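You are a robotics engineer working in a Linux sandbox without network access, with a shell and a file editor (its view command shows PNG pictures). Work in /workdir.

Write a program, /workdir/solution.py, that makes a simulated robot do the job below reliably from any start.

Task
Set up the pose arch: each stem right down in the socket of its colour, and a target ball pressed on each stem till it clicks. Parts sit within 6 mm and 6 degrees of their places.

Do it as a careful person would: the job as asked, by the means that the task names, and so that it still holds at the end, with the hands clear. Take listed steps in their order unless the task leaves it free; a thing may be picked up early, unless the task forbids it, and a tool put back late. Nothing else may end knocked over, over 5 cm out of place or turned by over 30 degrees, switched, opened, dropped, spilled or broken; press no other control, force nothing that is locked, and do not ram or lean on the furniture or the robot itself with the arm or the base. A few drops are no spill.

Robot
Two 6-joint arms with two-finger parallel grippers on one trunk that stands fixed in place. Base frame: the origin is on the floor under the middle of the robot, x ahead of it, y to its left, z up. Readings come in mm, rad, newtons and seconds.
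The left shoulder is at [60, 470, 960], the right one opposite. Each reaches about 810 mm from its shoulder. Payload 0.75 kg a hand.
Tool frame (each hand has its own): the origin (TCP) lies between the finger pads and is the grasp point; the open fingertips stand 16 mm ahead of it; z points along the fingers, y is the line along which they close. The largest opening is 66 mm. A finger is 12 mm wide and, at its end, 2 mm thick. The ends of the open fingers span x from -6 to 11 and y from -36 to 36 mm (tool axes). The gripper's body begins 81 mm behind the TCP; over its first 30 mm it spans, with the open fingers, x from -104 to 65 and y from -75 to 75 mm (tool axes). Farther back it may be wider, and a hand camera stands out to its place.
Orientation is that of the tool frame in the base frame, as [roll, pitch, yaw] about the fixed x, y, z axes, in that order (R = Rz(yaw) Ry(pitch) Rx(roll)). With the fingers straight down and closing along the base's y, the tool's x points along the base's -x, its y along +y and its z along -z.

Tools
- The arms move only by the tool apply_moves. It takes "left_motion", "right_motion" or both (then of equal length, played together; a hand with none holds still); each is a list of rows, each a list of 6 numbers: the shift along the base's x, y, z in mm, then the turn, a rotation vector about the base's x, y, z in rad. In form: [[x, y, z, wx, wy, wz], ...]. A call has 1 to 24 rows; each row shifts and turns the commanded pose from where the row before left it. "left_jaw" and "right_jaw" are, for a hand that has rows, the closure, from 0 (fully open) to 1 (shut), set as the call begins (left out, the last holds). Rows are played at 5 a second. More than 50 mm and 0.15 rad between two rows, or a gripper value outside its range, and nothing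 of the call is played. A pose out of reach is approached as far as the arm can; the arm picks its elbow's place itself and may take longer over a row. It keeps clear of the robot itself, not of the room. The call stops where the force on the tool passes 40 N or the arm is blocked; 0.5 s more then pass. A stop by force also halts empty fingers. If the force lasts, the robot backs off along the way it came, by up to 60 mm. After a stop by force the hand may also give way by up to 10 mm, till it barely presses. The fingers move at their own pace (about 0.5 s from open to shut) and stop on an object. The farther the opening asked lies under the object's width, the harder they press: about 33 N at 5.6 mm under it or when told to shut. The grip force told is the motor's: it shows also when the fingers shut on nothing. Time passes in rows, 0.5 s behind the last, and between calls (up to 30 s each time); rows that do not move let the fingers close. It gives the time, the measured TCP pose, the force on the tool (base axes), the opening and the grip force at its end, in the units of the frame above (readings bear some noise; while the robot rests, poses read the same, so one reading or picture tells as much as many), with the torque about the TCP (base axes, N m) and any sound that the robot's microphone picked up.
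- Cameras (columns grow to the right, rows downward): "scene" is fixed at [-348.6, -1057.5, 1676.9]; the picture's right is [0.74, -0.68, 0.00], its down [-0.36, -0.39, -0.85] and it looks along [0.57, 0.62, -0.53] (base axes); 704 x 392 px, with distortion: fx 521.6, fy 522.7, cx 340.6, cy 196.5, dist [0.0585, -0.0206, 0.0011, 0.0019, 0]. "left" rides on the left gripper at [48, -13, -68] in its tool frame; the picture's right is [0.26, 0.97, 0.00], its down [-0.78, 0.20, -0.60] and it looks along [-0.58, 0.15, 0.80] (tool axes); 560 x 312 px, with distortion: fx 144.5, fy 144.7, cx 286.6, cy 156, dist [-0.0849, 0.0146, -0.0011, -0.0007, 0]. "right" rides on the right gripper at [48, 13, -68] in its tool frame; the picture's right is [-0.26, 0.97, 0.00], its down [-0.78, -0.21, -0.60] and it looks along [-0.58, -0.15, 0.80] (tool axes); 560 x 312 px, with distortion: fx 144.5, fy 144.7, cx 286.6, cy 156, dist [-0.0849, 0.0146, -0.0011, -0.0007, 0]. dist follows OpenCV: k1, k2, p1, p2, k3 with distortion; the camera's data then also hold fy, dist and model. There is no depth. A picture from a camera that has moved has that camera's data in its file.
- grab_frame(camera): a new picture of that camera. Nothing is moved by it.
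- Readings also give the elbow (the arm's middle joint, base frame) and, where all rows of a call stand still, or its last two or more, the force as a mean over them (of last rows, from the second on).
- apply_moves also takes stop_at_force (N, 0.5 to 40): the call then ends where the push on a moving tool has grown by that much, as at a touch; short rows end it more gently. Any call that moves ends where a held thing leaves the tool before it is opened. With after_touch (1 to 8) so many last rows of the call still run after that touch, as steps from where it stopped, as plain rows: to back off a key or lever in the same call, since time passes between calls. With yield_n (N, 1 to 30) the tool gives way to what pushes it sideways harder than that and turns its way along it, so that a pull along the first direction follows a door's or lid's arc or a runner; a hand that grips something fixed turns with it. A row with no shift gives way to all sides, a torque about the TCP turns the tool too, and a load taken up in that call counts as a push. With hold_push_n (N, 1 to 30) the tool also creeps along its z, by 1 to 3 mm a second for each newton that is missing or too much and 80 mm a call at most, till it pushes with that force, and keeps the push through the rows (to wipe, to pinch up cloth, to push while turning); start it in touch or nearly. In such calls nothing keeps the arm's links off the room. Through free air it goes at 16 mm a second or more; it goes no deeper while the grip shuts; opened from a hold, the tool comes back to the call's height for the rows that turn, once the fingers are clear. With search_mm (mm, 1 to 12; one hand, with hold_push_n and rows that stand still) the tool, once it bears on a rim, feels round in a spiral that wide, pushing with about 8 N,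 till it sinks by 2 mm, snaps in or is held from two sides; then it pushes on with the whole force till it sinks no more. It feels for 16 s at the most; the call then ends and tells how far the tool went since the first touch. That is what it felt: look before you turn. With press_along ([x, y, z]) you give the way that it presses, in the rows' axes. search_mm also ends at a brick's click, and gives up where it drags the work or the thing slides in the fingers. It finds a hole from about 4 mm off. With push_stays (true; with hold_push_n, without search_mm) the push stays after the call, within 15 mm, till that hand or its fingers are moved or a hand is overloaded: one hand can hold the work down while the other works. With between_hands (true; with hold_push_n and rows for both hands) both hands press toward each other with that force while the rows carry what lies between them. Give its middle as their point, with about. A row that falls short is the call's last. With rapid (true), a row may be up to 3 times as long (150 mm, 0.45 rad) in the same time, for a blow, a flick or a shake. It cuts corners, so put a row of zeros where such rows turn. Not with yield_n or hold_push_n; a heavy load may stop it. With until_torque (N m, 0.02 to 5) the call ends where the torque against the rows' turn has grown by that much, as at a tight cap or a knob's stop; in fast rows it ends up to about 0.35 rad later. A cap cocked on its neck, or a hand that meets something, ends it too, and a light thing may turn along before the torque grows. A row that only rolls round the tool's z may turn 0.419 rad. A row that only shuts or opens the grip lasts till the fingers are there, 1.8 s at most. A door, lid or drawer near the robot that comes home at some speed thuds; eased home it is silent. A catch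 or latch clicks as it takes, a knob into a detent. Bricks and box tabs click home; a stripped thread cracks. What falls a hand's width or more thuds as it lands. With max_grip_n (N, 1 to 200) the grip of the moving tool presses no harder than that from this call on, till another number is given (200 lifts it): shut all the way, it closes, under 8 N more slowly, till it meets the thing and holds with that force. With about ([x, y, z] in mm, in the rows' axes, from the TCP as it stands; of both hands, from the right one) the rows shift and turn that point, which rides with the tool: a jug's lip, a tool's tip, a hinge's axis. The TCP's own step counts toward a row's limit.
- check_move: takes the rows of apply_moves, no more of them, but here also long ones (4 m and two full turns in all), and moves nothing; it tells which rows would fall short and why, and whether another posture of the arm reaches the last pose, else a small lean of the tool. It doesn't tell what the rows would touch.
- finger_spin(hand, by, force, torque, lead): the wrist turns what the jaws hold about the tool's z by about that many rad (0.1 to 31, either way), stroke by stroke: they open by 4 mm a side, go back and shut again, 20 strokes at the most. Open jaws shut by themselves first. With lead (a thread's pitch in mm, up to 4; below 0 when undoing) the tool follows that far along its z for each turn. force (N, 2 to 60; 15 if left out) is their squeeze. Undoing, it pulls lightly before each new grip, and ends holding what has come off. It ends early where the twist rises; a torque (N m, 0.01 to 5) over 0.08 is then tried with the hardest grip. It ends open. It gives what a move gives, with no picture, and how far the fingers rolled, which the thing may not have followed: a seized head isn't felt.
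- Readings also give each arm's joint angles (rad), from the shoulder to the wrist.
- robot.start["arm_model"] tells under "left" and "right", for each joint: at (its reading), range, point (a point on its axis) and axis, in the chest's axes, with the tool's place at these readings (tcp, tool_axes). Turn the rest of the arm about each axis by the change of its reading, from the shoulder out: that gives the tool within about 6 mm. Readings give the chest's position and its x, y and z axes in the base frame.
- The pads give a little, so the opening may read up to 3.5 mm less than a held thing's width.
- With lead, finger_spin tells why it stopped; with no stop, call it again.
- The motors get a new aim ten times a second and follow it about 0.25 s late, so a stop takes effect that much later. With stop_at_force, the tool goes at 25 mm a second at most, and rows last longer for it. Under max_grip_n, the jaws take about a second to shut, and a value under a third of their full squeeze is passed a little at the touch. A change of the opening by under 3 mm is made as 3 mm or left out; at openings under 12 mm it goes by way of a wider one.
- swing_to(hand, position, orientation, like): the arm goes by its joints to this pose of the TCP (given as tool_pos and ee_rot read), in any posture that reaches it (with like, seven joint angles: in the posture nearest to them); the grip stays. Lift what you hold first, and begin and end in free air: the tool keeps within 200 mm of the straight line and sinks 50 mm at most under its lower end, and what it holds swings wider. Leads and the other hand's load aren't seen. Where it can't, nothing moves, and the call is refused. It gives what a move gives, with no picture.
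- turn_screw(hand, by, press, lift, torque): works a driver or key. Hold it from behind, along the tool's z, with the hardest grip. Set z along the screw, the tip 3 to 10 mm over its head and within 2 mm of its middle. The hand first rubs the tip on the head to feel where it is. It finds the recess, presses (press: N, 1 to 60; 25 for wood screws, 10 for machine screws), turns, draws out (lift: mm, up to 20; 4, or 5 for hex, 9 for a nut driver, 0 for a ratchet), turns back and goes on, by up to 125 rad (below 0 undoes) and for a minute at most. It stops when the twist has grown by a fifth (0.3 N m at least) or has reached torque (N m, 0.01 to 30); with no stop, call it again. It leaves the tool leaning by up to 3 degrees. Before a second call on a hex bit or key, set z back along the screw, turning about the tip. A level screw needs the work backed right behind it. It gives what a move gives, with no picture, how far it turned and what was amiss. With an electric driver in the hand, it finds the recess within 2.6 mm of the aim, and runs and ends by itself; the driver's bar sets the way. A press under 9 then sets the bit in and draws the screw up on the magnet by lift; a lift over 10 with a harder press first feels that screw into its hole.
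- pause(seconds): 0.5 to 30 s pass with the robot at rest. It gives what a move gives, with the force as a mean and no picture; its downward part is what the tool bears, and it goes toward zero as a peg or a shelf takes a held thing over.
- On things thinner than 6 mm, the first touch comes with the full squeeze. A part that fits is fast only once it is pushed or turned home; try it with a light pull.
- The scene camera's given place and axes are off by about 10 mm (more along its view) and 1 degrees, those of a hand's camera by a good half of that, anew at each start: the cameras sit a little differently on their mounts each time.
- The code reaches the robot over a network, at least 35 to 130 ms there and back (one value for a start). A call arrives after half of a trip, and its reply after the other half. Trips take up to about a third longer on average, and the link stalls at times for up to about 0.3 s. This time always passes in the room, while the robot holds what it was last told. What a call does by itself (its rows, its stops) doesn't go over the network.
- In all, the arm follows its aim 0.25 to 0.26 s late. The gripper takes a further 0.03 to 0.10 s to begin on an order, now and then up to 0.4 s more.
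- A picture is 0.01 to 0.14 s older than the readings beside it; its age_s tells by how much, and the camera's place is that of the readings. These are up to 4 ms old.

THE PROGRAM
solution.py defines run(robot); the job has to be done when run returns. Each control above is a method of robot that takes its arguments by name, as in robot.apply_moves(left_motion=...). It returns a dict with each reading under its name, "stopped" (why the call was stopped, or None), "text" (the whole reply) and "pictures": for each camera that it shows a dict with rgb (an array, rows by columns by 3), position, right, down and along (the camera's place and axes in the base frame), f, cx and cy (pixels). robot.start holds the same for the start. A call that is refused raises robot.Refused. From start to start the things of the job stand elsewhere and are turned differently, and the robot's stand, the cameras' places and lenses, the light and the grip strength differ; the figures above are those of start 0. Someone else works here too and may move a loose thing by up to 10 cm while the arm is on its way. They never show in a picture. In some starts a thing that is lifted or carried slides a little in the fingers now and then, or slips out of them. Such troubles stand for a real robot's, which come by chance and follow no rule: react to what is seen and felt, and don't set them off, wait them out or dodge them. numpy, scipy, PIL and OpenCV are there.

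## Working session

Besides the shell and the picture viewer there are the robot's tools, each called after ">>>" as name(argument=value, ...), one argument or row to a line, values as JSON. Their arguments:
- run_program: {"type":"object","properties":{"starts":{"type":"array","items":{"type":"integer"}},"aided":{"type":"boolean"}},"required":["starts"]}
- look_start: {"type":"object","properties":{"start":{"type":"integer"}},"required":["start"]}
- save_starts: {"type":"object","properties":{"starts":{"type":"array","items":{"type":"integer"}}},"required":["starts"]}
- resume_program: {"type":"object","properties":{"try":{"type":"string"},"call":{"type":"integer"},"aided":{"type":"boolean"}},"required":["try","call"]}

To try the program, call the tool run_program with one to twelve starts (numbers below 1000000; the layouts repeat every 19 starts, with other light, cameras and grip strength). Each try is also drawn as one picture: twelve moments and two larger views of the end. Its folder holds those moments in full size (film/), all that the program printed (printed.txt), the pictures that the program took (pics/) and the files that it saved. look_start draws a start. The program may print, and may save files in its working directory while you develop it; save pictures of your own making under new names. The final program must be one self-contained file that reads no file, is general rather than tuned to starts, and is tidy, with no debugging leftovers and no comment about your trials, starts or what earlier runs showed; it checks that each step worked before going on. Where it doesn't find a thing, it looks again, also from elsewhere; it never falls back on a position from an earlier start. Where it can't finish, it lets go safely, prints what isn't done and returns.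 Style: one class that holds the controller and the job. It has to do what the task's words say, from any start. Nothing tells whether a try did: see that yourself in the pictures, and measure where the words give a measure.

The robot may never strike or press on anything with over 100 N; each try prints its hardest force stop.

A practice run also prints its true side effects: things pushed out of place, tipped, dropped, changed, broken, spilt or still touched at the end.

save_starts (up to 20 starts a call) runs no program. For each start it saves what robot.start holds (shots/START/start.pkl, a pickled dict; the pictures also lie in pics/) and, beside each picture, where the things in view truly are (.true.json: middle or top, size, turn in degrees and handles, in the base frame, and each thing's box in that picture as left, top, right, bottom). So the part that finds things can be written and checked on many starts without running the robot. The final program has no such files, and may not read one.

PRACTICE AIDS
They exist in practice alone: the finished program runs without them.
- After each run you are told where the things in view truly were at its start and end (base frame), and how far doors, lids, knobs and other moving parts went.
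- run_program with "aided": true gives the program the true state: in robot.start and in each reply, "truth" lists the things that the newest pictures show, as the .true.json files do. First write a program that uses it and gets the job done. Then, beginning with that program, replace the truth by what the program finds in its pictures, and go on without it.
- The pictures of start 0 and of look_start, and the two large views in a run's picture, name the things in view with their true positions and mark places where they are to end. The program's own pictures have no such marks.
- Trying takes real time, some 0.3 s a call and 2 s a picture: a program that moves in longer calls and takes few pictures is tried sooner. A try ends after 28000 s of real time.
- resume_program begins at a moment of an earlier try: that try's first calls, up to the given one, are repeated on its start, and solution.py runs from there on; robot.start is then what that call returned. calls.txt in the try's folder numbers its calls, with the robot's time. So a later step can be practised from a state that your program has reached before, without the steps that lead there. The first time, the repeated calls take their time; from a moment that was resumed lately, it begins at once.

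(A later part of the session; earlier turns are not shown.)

>>> run_program(
  starts=[1,4],
  aided=true,
)

```text
start 1: the program ran to its end; ended at 969 s after 683 calls; force stops 0; side effects: none; picture: runs/028_start1/film.png
truly, at the start (base frame, mm): red stem middle [370.0, 125.0, 788.0], turned -90.0 degrees; yellow stem middle [370.0, 260.0, 798.0], turned -90.0 degrees; green stem middle [370.0, 80.0, 808.0], turned -90.0 degrees; blue stem middle [370.0, 170.0, 798.0], turned -90.0 degrees; purple stem middle [370.0, 215.0, 788.0], turned -90.0 degrees; target ball middle [393.0, -146.0, 753.0], turned -114.0 degrees; target ball middle [418.0, -273.0, 753.0], turned 33.0 degrees; target ball middle [500.0, -433.0, 753.0], turned 110.0 degrees; target ball middle [436.0, -415.0, 753.0], turned -36.0 degrees; target ball middle [304.0, -364.0, 753.0], turned 152.0 degrees
truly, at the end (base frame, mm): red stem middle [511.0, 31.0, 799.0], turned -90.0 degrees; yellow stem middle [492.0, -38.0, 842.0], turned -90.0 degrees; green stem middle [510.0, -120.0, 868.0], turned -90.0 degrees; blue stem middle [492.0, -202.0, 842.0], turned 174.0 degrees; purple stem middle [510.0, -271.0, 799.0], turned -90.0 degrees; target ball middle [510.0, -120.0, 940.0], turned 170.0 degrees; target ball middle [471.0, -222.0, 897.0], turned 73.0 degrees; target ball middle [511.0, 63.0, 840.0], turned -174.0 degrees; target ball middle [511.0, -303.0, 840.0], turned 172.0 degrees; target ball middle [471.0, -18.0, 897.0], turned -144.0 degrees
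.5 0 [-0.15  0.18  9.67] 5.1
   push 2.5 0 [0.76 0.46 9.37] 6.5
   push 4.5 0 [1.89 0.   9.26] 8.6
  PECK purple right ball 0 miss spot -0.50 0.07 at -0.32 0.22 z 9.26 slope 0.12 604
   push 2.5 0 [-0.53 -0.09 10.94] 5.4
   push 2.5 0 [ 0.05 -0.08  8.78] 5.0
   push 2.5 0 [ 0.06 -0.21  7.77] 5.9
   push 2.5 0 [ 0.03 -0.17  5.7 ] 6.1
   push 2.5 0 [-0.18 -0.22  3.49] 5.2
   push 3.485059906447532 0 [ 0.43 -0.36  2.  ] 5.1
   push 3.0 0 [ 0.85 -0.45  1.72] 7.1
   push 3.0 4 [0.74 0.04 1.6 ] 10.5
   push 3.0 8 [1.02 0.89 1.21] 15.1
   #618 text: heard: snap
   push 3.0 12 [-0.31  2.    0.1 ] 18.0
  PECK purple right ball 1 in spot -1.52 -0.04 at -1.72 -0.35 z 0.10 slope 0.12 618
  lost ball [   0.7  -185.65  104.62]
  crowned [16. 29. 13.] [20. 35. 26.] [ 1.67  0.08  1.65  0.23 -0.08 -0.83]
take ball right [  3.     0.     9.    -0.   -92.01  -0.  ] [ 0.19  0.55  1.89 -0.48  0.56  1.67] 622
  change [ 0.13 -0.34 -1.04 -0.1   4.4   2.8 ]
  width 25.8 33.1
  grip 0.58 [ 0.02  0.19  0.13  0.04 -0.43  0.75] 
  aim 13.0 18.0 [ 2.18  1.16  0.83  0.46 -0.78  0.03]
  grip 0.72 [-0.08 -0.02 -0.03  0.04 -1.08 -0.21] 
  aim 39.0 52.0 [-0.11  1.4   1.68 -0.69  0.41  0.94]
  aim 61.0 91.0 [-0.86  1.01  1.66 -0.21 -0.53  3.51]
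   push 2.5 0 [-0.19  0.75 13.23] 3.6
   push 2.5 0 [-0.31 -0.08 11.63] 3.0
   push 2.5 0 [-0.03 -0.24 10.21] 2.9
   push 2.5 0 [0.05 0.97 8.69] 3.5
   push 2.5 0 [ 0.17 -0.14  8.54] 3.1
   push 4.5 0 [-0.13  0.33  5.7 ] 3.9
   push 2.5 0 [-0.05  0.34  3.82] 3.6
   push 3.8224906410407584 0 [-0.31  0.24  1.19] 3.5
   push 3.0 0 [-0.54  0.07  1.17] 4.7
   push 3.0 4 [-0.39  0.18  0.68] 9.4
   push 3.0 8 [-0.06 -0.06  0.18] 7.7
   push 3.0 12 [ 0.84 -1.24 -0.15] 14.7
   #662 text: heard: snap
   push 3.0 16 [ 1.09 -1.49 -1.02] 23.1
  PECK red right ball 0 in spot -0.49 0.08 at -0.32 0.38 z -1.02 slope -0.04 662
  lost ball [ -0.24 186.73 103.02]
  crowned [24. 27. 10.] [27. 31. 25.] [2.81 1.28 2.78 0.07 0.4  0.45]
  inspect red stem 0.9210526315789473 [18. 22. 10.] [21. 28. 21.] [0.1  0.11 0.68 0.69 0.78 0.59]
  inspect yellow stem 0.9078498293515358 [ 8. 25. 10.] [11. 32. 12.] [ 0.18 -0.16  0.09 -0.56 -0.04  0.58]
  inspect green stem 0.9090909090909091 [14. 27. 14.] [18. 32. 20.] [ 0.1  -0.07  0.99  0.18  0.21  0.23]
  inspect blue stem 0.8342541436464088 [ 4. 17.  3.] [ 7. 36. 10.] [-0.11 -0.12  1.08 -0.24 -1.4   0.14]
  inspect purple stem 0.9276018099547512 [17. 24. 16.] [21. 26. 18.] [ 0.06 -0.43 -0.67 -0.21  1.74 -0.05]
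The pose arch is set up.

start 4: the program ran to its end; ended at 927 s after 650 calls; force stops 0; side effects: none; picture: runs/028_start4/film.png
truly, at the start (base frame, mm): red stem middle [420.0, 175.0, 788.0], turned -90.0 degrees; yellow stem middle [420.0, 310.0, 798.0], turned -90.0 degrees; green stem middle [420.0, 130.0, 808.0], turned -90.0 degrees; blue stem middle [420.0, 220.0, 798.0], turned -90.0 degrees; purple stem middle [420.0, 265.0, 788.0], turned -90.0 degrees; target ball middle [365.0, -269.0, 753.0], turned -115.0 degrees; target ball middle [539.0, -318.0, 753.0], turned 12.0 degrees; target ball middle [472.0, -383.0, 752.0], turned -32.0 degrees; target ball middle [513.0, -398.0, 753.0], turned 136.0 degrees; target ball middle [349.0, -485.0, 753.0], turned 126.0 degrees
truly, at the end (base frame, mm): red stem middle [560.0, 81.0, 799.0], turned 90.0 degrees; yellow stem middle [542.0, 12.0, 842.0], turned -91.0 degrees; green stem middle [560.0, -70.0, 868.0], turned -90.0 degrees; blue stem middle [542.0, -152.0, 842.0], turned -6.0 degrees; purple stem middle [560.0, -221.0, 799.0], turned 1.0 degrees; target ball middle [521.0, -172.0, 897.0], turned -151.0 degrees; target ball middle [560.0, -70.0, 940.0], turned -154.0 degrees; target ball middle [521.0, 32.0, 897.0], turned 40.0 degrees; target ball middle [561.0, -253.0, 840.0], turned -168.0 degrees; target ball middle [560.0, 113.0, 840.0], turned 175.0 degrees
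ake ball left [   3.      0.      6.5    -0.   -105.01   -0.  ] [-0.97  0.89  1.18 -0.28  0.88  2.18] 560
  change [ 0.81  0.66 -0.85 -0.    0.71  0.  ]
  width 25.8 33.0
  grip 0.79 [ 0.94 -0.44  0.9   0.26  0.25 -0.51] 
  aim 25.0 28.0 [ 1.5   0.33 -2.08 -0.45 -0.4   1.24]
  grip 0.61 [-0.13 -0.15  0.19 -0.14  0.9   0.61] 
  aim 74.0 102.0 [ 0.64  0.48 -1.33  0.36 -0.96  0.37]
  aim 106.0 143.0 [ 0.6   0.52 -1.32 -0.01 -0.6   0.76]
   push 2.5 0 [-0.64  1.86 12.09] 5.5
   push 2.5 0 [-0.1   1.18  9.27] 6.6
   push 2.5 0 [0.67 1.58 7.98] 4.8
   push 2.5 0 [0.87 1.21 7.98] 7.7
   push 4.5 0 [1.95 0.57 8.08] 9.6
  PECK red left ball 0 miss spot -0.49 -0.08 at -1.40 1.38 z 8.08 slope -0.02 593
   push 2.5 0 [ 0.02 -1.67 10.57] 4.5
   push 2.5 0 [0.44 0.08 8.23] 4.3
   push 2.5 0 [1.36 0.37 7.97] 8.7
   push 4.5 0 [ 2.25 -0.24  7.94] 10.2
  PECK red left ball 1 miss spot -0.25 -0.04 at -0.10 -1.00 z 7.94 slope -0.02 599
   push 2.5 0 [ 0.3   1.23 10.87] 6.2
   push 2.5 0 [0.2  2.51 8.28] 6.6
   push 2.5 0 [1.77 1.73 8.04] 8.6
   push 4.5 0 [3.2  1.1  7.91] 9.0
  PECK red left ball 2 miss spot -0.53 0.17 at -0.57 2.04 z 7.91 slope -0.02 609
   push 2.5 0 [ 0.7  -0.04 10.72] 5.2
   push 2.5 0 [0.75 0.12 9.19] 6.9
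   push 2.5 0 [0.46 0.54 8.36] 6.1
   push 4.5 0 [ 2.38 -0.32  7.98] 8.8
  PECK red left ball 3 miss spot -0.53 0.17 at -0.52 -0.49 z 7.98 slope -0.02 617
   push 2.5 0 [ 0.2  -0.44 10.78] 7.6
   push 2.5 0 [0.31 0.13 9.36] 6.8
   push 2.5 0 [0.19 0.65 6.76] 7.1
   push 2.5 0 [0.43 0.35 3.97] 6.7
   push 3.965599154684469 0 [0.41 0.15 1.4 ] 6.7
   push 3.0 0 [ 0.59 -0.17  0.69] 7.5
   push 3.0 4 [-0.49 -1.56  0.36] 12.3
   push 3.0 8 [-1.23 -2.06 -0.33] 15.8
   #630 text: heard: snap
   push 3.0 12 [-1.55 -1.78 -1.16] 20.3
  PECK red left ball 4 in spot 0.74 0.11 at 1.00 -0.25 z -1.16 slope -0.02 630
  lost ball [ -1.71 182.11 101.97]
  crowned [23. 25. 24.] [24. 30. 31.] [ 1.93  0.62 -0.53 -0.13 -0.42  0.25]
  inspect red stem 0.8645833333333334 [23. 21. 12.] [24. 23. 19.] [ 0.2   0.11  0.06 -0.83  1.86  0.41]
  inspect yellow stem 0.8901734104046243 [19. 28.  7.] [26. 32. 19.] [ 0.18 -0.04 -1.38 -0.57  0.54  0.92]
  inspect green stem 0.9240506329113924 [14. 27. 16.] [17. 31. 17.] [ 0.13 -0.11  0.34 -0.24  0.17  0.11]
  inspect blue stem 0.8978494623655914 [ 4. 35.  6.] [ 9. 35.  7.] [ 0.07 -0.1  -0.11  0.76 -0.17  0.06]
  inspect purple stem 0.943089430894309 [16. 25. 10.] [22. 28. 17.] [ 0.08 -0.26 -0.3  -0.3   1.86 -0.81]
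The pose arch is set up.
```

View /workdir/runs/028_start1/film.png

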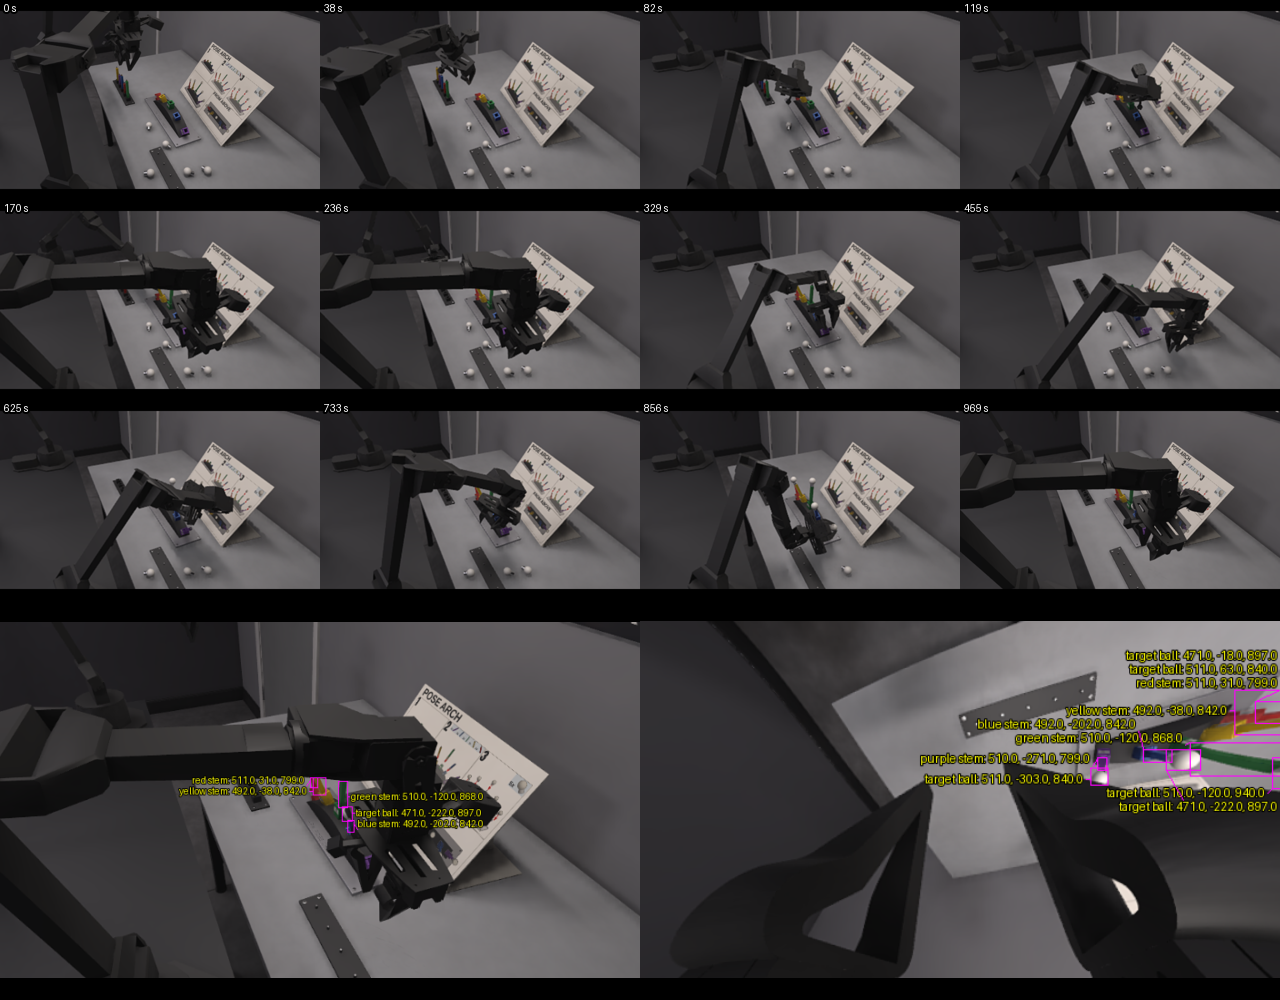

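```bash
cd /workdir && for r in 028_start1 028_start4; do echo == $r; grep -v "^   push\|  aim\|  width\|  grip\|#.*snap\|change\|lost ball" runs/$r/printed.txt | cut -c1-150; done
```

```text
== 028_start1
leaflet [130. -20.   0.   0.   0.  -8.] 0.83412886
leaflet [130. -35.   0.   0.   0.  -4.] 4.7367063
plate [-135. -285.    0.    0.    0.   -0.] 0.1313968 None
  noticed [ -75.99 -291.24   17.  ] 0.8866999745368958
plate [-140. -280.    0.    0.    0.    0.] 0.4108932 (np.float64(73.0), np.float64(1.0), array([-141.11, -279.8 ,    4.76,   -0.03,   -0.07,   -0.2 ]
  noticed [-198.67 -246.45   17.  ] 0.7466433644294739
  noticed [-112.48  -21.14   17.  ] 0.7325625419616699
  noticed [ -94.01 -150.08   17.  ] 0.8447389602661133
plate [-135. -280.    0.    0.    0.    0.] 0.26234517 None
  noticed [  -9.42 -314.77   17.  ] 0.7677556872367859
plate [-140. -280.    0.    0.    0.    0.] 0.4176196 (np.float64(62.0), np.float64(0.8857142857142857), array([-139.87, -282.23,   -1.47,    0.02,   
plate [-150. -285.    0.    0.    0.    8.] 0.14622983 None
plate [-140. -290.    0.    0.    0.    0.] 0.1782393 None
t 74.5 real 89 calls 45 table 741.8 arch [ 510.77 -120.98  741.81    0.      0.     -0.2 ] rack-arch [-139.84  290.54    0.      0.      0.      0.11]
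left off [-0.96 -0.21  0.17  1.78 -1.42  2.43] mount [ 47.69 -12.44 -64.44] [ 0.04  0.06 -0.06  0.02  0.24  0.04] n 9 chi [0.9 0.8 1.1 1.  0.8 0.5 0.5
right off [-0.46 -0.28  0.12  0.94 -0.07  3.01] mount [ 46.09  12.46 -63.46] [-0.07  0.01 -0.03  0.07  0.17  0.05] n 9 chi [0.5 1.2 1.3 0.8 0.3 0.3 0.
take green stem right [  58.35    0.     41.95   -0.   -123.01   -0.  ] [ 0.89  0.83  1.44  1.55  0.56 -2.04] 45
  PECK green right stem 0 in spot -0.49 0.07 at -0.23 0.17 z -0.97 slope 0.99 81
  seated [42.  9.] [46. 13.] [ 0.15 -0.32  0.96  0.59  0.87 -0.13]
take yellow stem left [  58.35    0.     41.95   -0.   -123.01   -0.  ] [-0.11  0.47  2.24 -1.44  1.03  2.58] 85
  PECK yellow left stem 0 in spot -0.49 -0.07 at -0.13 0.69 z 0.57 slope 0.91 117
  seated [30. 10.] [35. 12.] [-0.05  0.55  1.21  1.47  0.39 -0.18]
take red stem left [  38.56    0.     56.79   -0.   -145.01   -0.  ] [-0.62  0.46  1.95 -1.03  0.61  1.71] 121
  PECK red left stem 0 in spot -0.49 -0.08 at -0.61 0.06 z 0.58 slope 1.29 151
  seated [16. 13.] [21. 17.] [ 0.13 -0.16 -0.56 -0.31  0.37  0.09]
take purple stem left [  55.      0.     46.77   -0.   -123.01   -0.  ] [-0.23  0.48  2.21 -1.54  0.98  2.56] 155
lay purple stem left [-215.      0.     12.4   127.29 -127.29   -0.  ] 164
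take purple stem right [  59.19    0.     39.2    -0.   -115.01   -0.  ] [ 1.11  0.88  1.28 -0.21  1.38 -0.44] 172
  locate [126.  18.] [155.  24.]
  PECK purple right stem 0 in spot -0.49 0.07 at -0.65 0.59 z 1.10 slope 0.68 220
  seated [38.  9.] [44. 12.] [ 0.18 -0.22  1.17  0.09  0.43 -1.61]
take blue stem right [  58.35    0.     41.95   -0.   -123.01   -0.  ] [ 0.99  1.06  0.94  1.15  0.53 -1.51] 224
  PECK blue right stem 0 in spot -0.49 0.08 at -0.51 1.71 z -0.15 slope 0.94 265
  seated [29. 11.] [36. 12.] [ 0.18  0.51  0.58  1.56  0.18 -0.33]
  examined [ -77.44 -291.74   15.08] tilt 71.0 yaw -40.0 3 8.6
  examined [-201.4  -246.11   14.52] tilt 73.0 yaw 153.0 3 42.4
  examined [-115.07  -21.72   14.45] tilt 74.0 yaw -113.0 3 23.0
  examined [ -94.79 -148.06   16.95] tilt 68.0 yaw -62.0 3 9.1
  examined [  -6.98 -316.53   14.32] tilt 72.0 yaw 112.0 3 26.2
take ball right [   3.      0.      6.5    -0.   -105.01   -0.  ] [ 0.83  0.68  1.61 -0.16  0.81 -0.27] 307
  PECK green right ball 0 miss spot -0.49 0.08 at -0.57 0.39 z 9.33 slope 0.11 339
  PECK green right ball 1 miss spot 0.49 -0.08 at -0.17 0.63 z 9.25 slope 0.11 344
  PECK green right ball 2 in spot -1.81 -0.21 at -1.53 -1.48 z 0.28 slope 0.11 355
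  crowned [19. 31. 22.] [37. 33. 27.] [ 0.71  0.43  1.1   0.14 -0.37 -1.95]
take ball right [   3.      0.      6.5    -0.   -118.01   -0.  ] [ 0.6   0.48  2.03 -0.32  0.46 -1.16] 359
  PECK blue right ball 0 miss spot -0.49 0.08 at -0.26 -1.62 z 9.59 slope 0.30 397
  PECK blue right ball 1 miss spot -0.25 0.04 at 0.94 0.38 z 9.49 slope 0.30 404
  PECK blue right ball 2 miss spot -0.74 0.11 at -0.51 1.56 z 9.40 slope 0.30 412
  PECK blue right ball 3 miss spot -1.03 -0.09 at -0.49 -0.33 z 9.56 slope 0.30 418
  PECK blue right ball 4 miss spot -1.77 0.02 at -2.41 0.41 z 9.05 slope 0.30 425
  PECK blue right ball 5 miss spot -1.03 -0.09 at -0.82 0.57 z 9.58 slope 0.30 430
  PECK blue right ball 6 miss spot 1.24 -0.19 at 0.55 0.16 z 9.54 slope 0.30 436
  PECK blue right ball 7 miss spot -1.84 -0.47 at -2.15 0.28 z 9.27 slope 0.30 442
  PECK blue right ball 8 miss spot 1.98 -0.30 at 1.99 0.21 z 9.53 slope 0.30 448
  PECK blue right ball 9 miss spot -1.35 -0.55 at -1.47 -0.47 z 9.45 slope 0.30 455
  PECK blue right ball 10 miss spot 1.16 -0.68 at 0.75 -0.57 z 9.71 slope 0.30 461
  PECK blue right ball 11 miss spot 2.47 -0.38 at 2.05 0.13 z 9.77 slope 0.30 468
  PECK blue right ball 0 miss spot -0.49 0.07 at -0.64 -1.27 z 9.15 slope 0.33 486
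  PECK blue right ball 1 miss spot -0.21 0.28 at 0.12 0.73 z 9.54 slope 0.33 492
  PECK blue right ball 2 miss spot -1.77 0.01 at -1.76 -0.40 z 9.26 slope 0.33 497
  PECK blue right ball 3 miss spot 1.24 -0.19 at 1.74 -0.31 z 9.72 slope 0.33 503
  PECK blue right ball 4 miss spot -1.20 0.43 at -0.86 0.47 z 9.40 slope 0.33 510
  PECK blue right ball 5 in spot -2.76 0.16 at -2.19 0.78 z -0.07 slope 0.33 520
  crowned [37. 33. 15.] [42. 35. 25.] [-0.71  0.04  0.91  2.47  0.76  0.35]
take ball right [   3.      0.      6.5    -0.   -105.01   -0.  ] [ 0.44  0.29  2.39 -0.14  0.49  0.97] 524
  PECK yellow right ball 0 miss spot -0.49 0.08 at -0.47 1.37 z 8.89 slope 0.15 556
  PECK yellow right ball 1 in spot -0.53 -0.17 at -0.37 0.20 z -0.50 slope 0.15 566
  crowned [41. 30. 19.] [44. 33. 27.] [-0.23  1.75  1.52 -0.28 -1.04  0.91]
take ball right [   3.      0.      6.5    -0.   -105.01   -0.  ] [ 0.2   0.56  1.85 -0.08  0.92 -2.31] 570
  PECK purple right ball 0 miss spot -0.50 0.07 at -0.32 0.22 z 9.26 slope 0.12 604
  PECK purple right ball 1 in spot -1.52 -0.04 at -1.72 -0.35 z 0.10 slope 0.12 618
  crowned [16. 29. 13.] [20. 35. 26.] [ 1.67  0.08  1.65  0.23 -0.08 -0.83]
take ball right [  3.     0.     9.    -0.   -92.01  -0.  ] [ 0.19  0.55  1.89 -0.48  0.56  1.67] 622
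  PECK red right ball 0 in spot -0.49 0.08 at -0.32 0.38 z -1.02 slope -0.04 662
  crowned [24. 27. 10.] [27. 31. 25.] [2.81 1.28 2.78 0.07 0.4  0.45]
  inspect red stem 0.9210526315789473 [18. 22. 10.] [21. 28. 21.] [0.1  0.11 0.68 0.69 0.78 0.59]
  inspect yellow stem 0.9078498293515358 [ 8. 25. 10.] [11. 32. 12.] [ 0.18 -0.16  0.09 -0.56 -0.04  0.58]
  inspect green stem 0.9090909090909091 [14. 27. 14.] [18. 32. 20.] [ 0.1  -0.07  0.99  0.18  0.21  0.23]
  inspect blue stem 0.8342541436464088 [ 4. 17.  3.] [ 7. 36. 10.] [-0.11 -0.12  1.08 -0.24 -1.4   0.14]
  inspect purple stem 0.9276018099547512 [17. 24. 16.] [21. 26. 18.] [ 0.06 -0.43 -0.67 -0.21  1.74 -0.05]
The pose arch is set up.
== 028_start4
leaflet [140.  10.   0.   0.   0. -16.] 0.92602074
leaflet [140.  -5.   0.   0.   0. -12.] 4.904355
plate [-135. -285.    0.    0.    0.   -0.] 0.17806928 None
  noticed [ -85.82 -317.54   17.  ] 0.918781042098999
  noticed [ -40.91 -329.88   17.  ] 0.9213285446166992
  noticed [ -25.29 -249.     17.  ] 0.943082332611084
plate [-140. -280.    0.    0.    0.   -0.] 0.44668174 (np.float64(72.0), np.float64(1.0), array([-140.88, -280.05,    5.92,    0.02,   -0.1 ,   -0.17
  noticed [-206.41 -418.6    17.  ] 0.9268929362297058
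  noticed [-189.86 -199.72   17.  ] 0.8711307644844055
plate [-135. -280.    0.    0.    0.   -0.] 0.21641216 None
plate [-140. -280.    0.    0.    0.   -0.] 0.4648881 (np.float64(63.0), np.float64(0.984375), array([-140.82, -277.18,    4.62,   -0.18,   -0.19,   -
plate [-130. -285.    0.    0.    0.    4.] 0.08767097 None
plate [-140. -285.    0.    0.    0.    0.] 0.25579965 None
t 71.1 real 85 calls 45 table 740.5 arch [565.4  -67.2  740.48   0.     0.     0.4 ] rack-arch [-139.92  289.75    0.      0.      0.     -0.11]
left off [-1.21  0.59 -0.63  4.22 -0.65  1.31] mount [ 56.32 -15.54 -66.73] [-0.   -0.08  0.01 -0.3  -0.26  0.02] n 8 chi [1.7 0.7 0.7 0.5 1.4 0.4 0.6
right off [ 1.06  0.42 -0.52 -1.74 -1.95  1.58] mount [ 49.81  17.26 -60.96] [-0.05  0.1   0.22  0.16  0.14  0.03] n 10 chi [0.8 0.8 1.1 1.  1.3 0.4 0
take green stem right [  58.35    0.     41.95   -0.   -123.01   -0.  ] [ 0.85  1.06  0.94  1.2   0.67 -1.55] 45
  PECK green right stem 0 in spot -0.49 0.09 at -0.51 0.58 z -1.32 slope 0.92 81
  seated [42.  9.] [46.  9.] [ 0.16  0.    1.4   0.68  0.96 -0.11]
take yellow stem left [  49.67    0.     52.67   -0.   -135.01   -0.  ] [-0.02  0.45  2.07 -1.14  0.95  2.3 ] 85
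  PECK yellow left stem 0 miss spot -0.49 -0.07 at -1.54 0.66 z 27.05 slope 1.01 114
  PECK yellow left stem 1 in spot -0.49 -0.07 at -0.57 -0.13 z 0.38 slope 1.01 132
  seated [22. 12.] [27. 14.] [-0.1  -0.06  0.75  1.01 -0.55 -0.11]
take red stem left [  38.56    0.     56.79   -0.   -145.01   -0.  ] [-0.82  0.89  1.09  0.32  1.65 -2.51] 136
  PECK red left stem 0 in spot -0.49 -0.09 at -0.34 0.32 z -1.21 slope 1.17 173
  seated [15. 10.] [21. 16.] [-0.01  0.2  -0.86  0.07 -0.02 -0.29]
take purple stem left [  55.      0.     46.77   -0.   -123.01   -0.  ] [-0.05  0.54  2.06 -1.38  1.06  2.48] 177
lay purple stem left [-175.      0.     12.4  -173.88   46.59    0.  ] 188
take purple stem right [  55.      0.     46.77   -0.   -123.01   -0.  ] [ 1.13  0.89  1.31 -0.61  1.13 -1.16] 197
  locate [55. 15.] [75. 21.]
  PECK purple right stem 0 in spot -0.49 0.10 at -0.15 -0.61 z 1.02 slope 0.88 241
  seated [17. 11.] [21. 14.] [-0.04 -0.09  0.72  1.25 -0.21 -0.05]
take blue stem left [  58.35    0.     48.95   -0.   -123.01   -0.  ] [-0.17  0.54  2.03 -1.46  1.    2.44] 245
lay blue stem left [-175.     -0.     12.4   173.88  -46.59   -0.  ] 258
take blue stem right [  58.35    0.     48.95   -0.   -123.01   -0.  ] [ 1.12  0.89  1.31 -0.62  1.14 -1.17] 266
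  locate [92.  9.] [95. 13.]
  PECK blue right stem 0 in spot -0.49 0.10 at -0.71 0.08 z 1.62 slope 0.97 310
  seated [24. 14.] [28. 15.] [ 0.07 -0.02  0.17  1.59 -0.09 -0.23]
  examined [ -87.13 -316.87   14.34] tilt 70.0 yaw 89.0 3 22.9
  examined [ -41.86 -329.3    13.69] tilt 72.0 yaw 155.0 3 42.5
  examined [ -25.18 -247.64   14.19] tilt 72.0 yaw 12.0 3 12.0
  examined [-208.1  -417.52   14.51] tilt 73.0 yaw 127.0 3 31.3
  examined [-190.67 -199.67   13.37] tilt 75.0 yaw 164.0 3 42.1
take ball right [   3.      0.      9.     -0.   -118.01   -0.  ] [ 0.22  0.68  1.61 -2.84 -0.64 -0.11] 347
  PECK green right ball 0 in spot -0.49 0.10 at -1.02 1.47 z -0.02 slope 0.28 386
  crowned [42. 28. 23.] [44. 34. 25.] [-0.46 -0.11 -0.74  0.02 -0.25  1.3 ]
take ball right [   3.      0.      6.5    -0.   -105.01   -0.  ] [0.54 0.47 2.02 0.03 0.67 0.8 ] 390
  PECK blue right ball 0 in spot -0.49 0.09 at -0.46 -0.50 z -0.11 slope 0.08 423
  crowned [47. 27. 20.] [50. 34. 26.] [-0.41 -3.15  0.26 -0.35 -1.17 -1.03]
take ball right [   3.      0.      9.     -0.   -105.01   -0.  ] [ 0.24  0.49  2.   -0.32  0.46  2.05] 427
  PECK yellow right ball 0 miss spot -0.49 0.12 at -1.15 0.90 z 8.80 slope 0.12 458
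  PECK yellow right ball 1 in spot 0.00 0.00 at 1.02 -0.26 z -0.67 slope 0.12 472
  crowned [44. 34. 21.] [48. 34. 25.] [-1.68  1.35 -0.96 -0.43 -0.86  1.24]
take ball right [   3.      0.      6.5    -0.   -105.01   -0.  ] [ 0.17  0.7   1.55 -0.09  0.94  0.7 ] 476
  PECK purple right ball 0 miss spot -0.49 0.11 at -0.93 -0.65 z 8.72 slope 0.12 509
  PECK purple right ball 1 in spot 0.30 0.19 at 1.43 0.78 z -0.39 slope 0.12 520
  crowned [17. 30. 24.] [21. 33. 27.] [ 1.1  -1.31  1.49  0.2  -0.35  0.11]
take ball right [   3.      0.      6.5    -0.   -105.01   -0.  ] [-0.02  0.36  2.25 -0.12  0.65  1.06] 524
lay ball right [-208.     35.     26.62 -173.88    0.     46.59] 541
  examined [-214.92   37.26   15.81] tilt 73.0 yaw -0.0 3 1.0
take ball left [   3.      0.      6.5    -0.   -105.01   -0.  ] [-0.97  0.89  1.18 -0.28  0.88  2.18] 560
  PECK red left ball 0 miss spot -0.49 -0.08 at -1.40 1.38 z 8.08 slope -0.02 593
  PECK red left ball 1 miss spot -0.25 -0.04 at -0.10 -1.00 z 7.94 slope -0.02 599
  PECK red left ball 2 miss spot -0.53 0.17 at -0.57 2.04 z 7.91 slope -0.02 609
  PECK red left ball 3 miss spot -0.53 0.17 at -0.52 -0.49 z 7.98 slope -0.02 617
  PECK red left ball 4 in spot 0.74 0.11 at 1.00 -0.25 z -1.16 slope -0.02 630
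  crowned [23. 25. 24.] [24. 30. 31.] [ 1.93  0.62 -0.53 -0.13 -0.42  0.25]
  inspect red stem 0.8645833333333334 [23. 21. 12.] [24. 23. 19.] [ 0.2   0.11  0.06 -0.83  1.86  0.41]
  inspect yellow stem 0.8901734104046243 [19. 28.  7.] [26. 32. 19.] [ 0.18 -0.04 -1.38 -0.57  0.54  0.92]
  inspect green stem 0.9240506329113924 [14. 27. 16.] [17. 31. 17.] [ 0.13 -0.11  0.34 -0.24  0.17  0.11]
  inspect blue stem 0.8978494623655914 [ 4. 35.  6.] [ 9. 35.  7.] [ 0.07 -0.1  -0.11  0.76 -0.17  0.06]
  inspect purple stem 0.943089430894309 [16. 25. 10.] [22. 28. 17.] [ 0.08 -0.26 -0.3  -0.3   1.86 -0.81]
The pose arch is set up.
```

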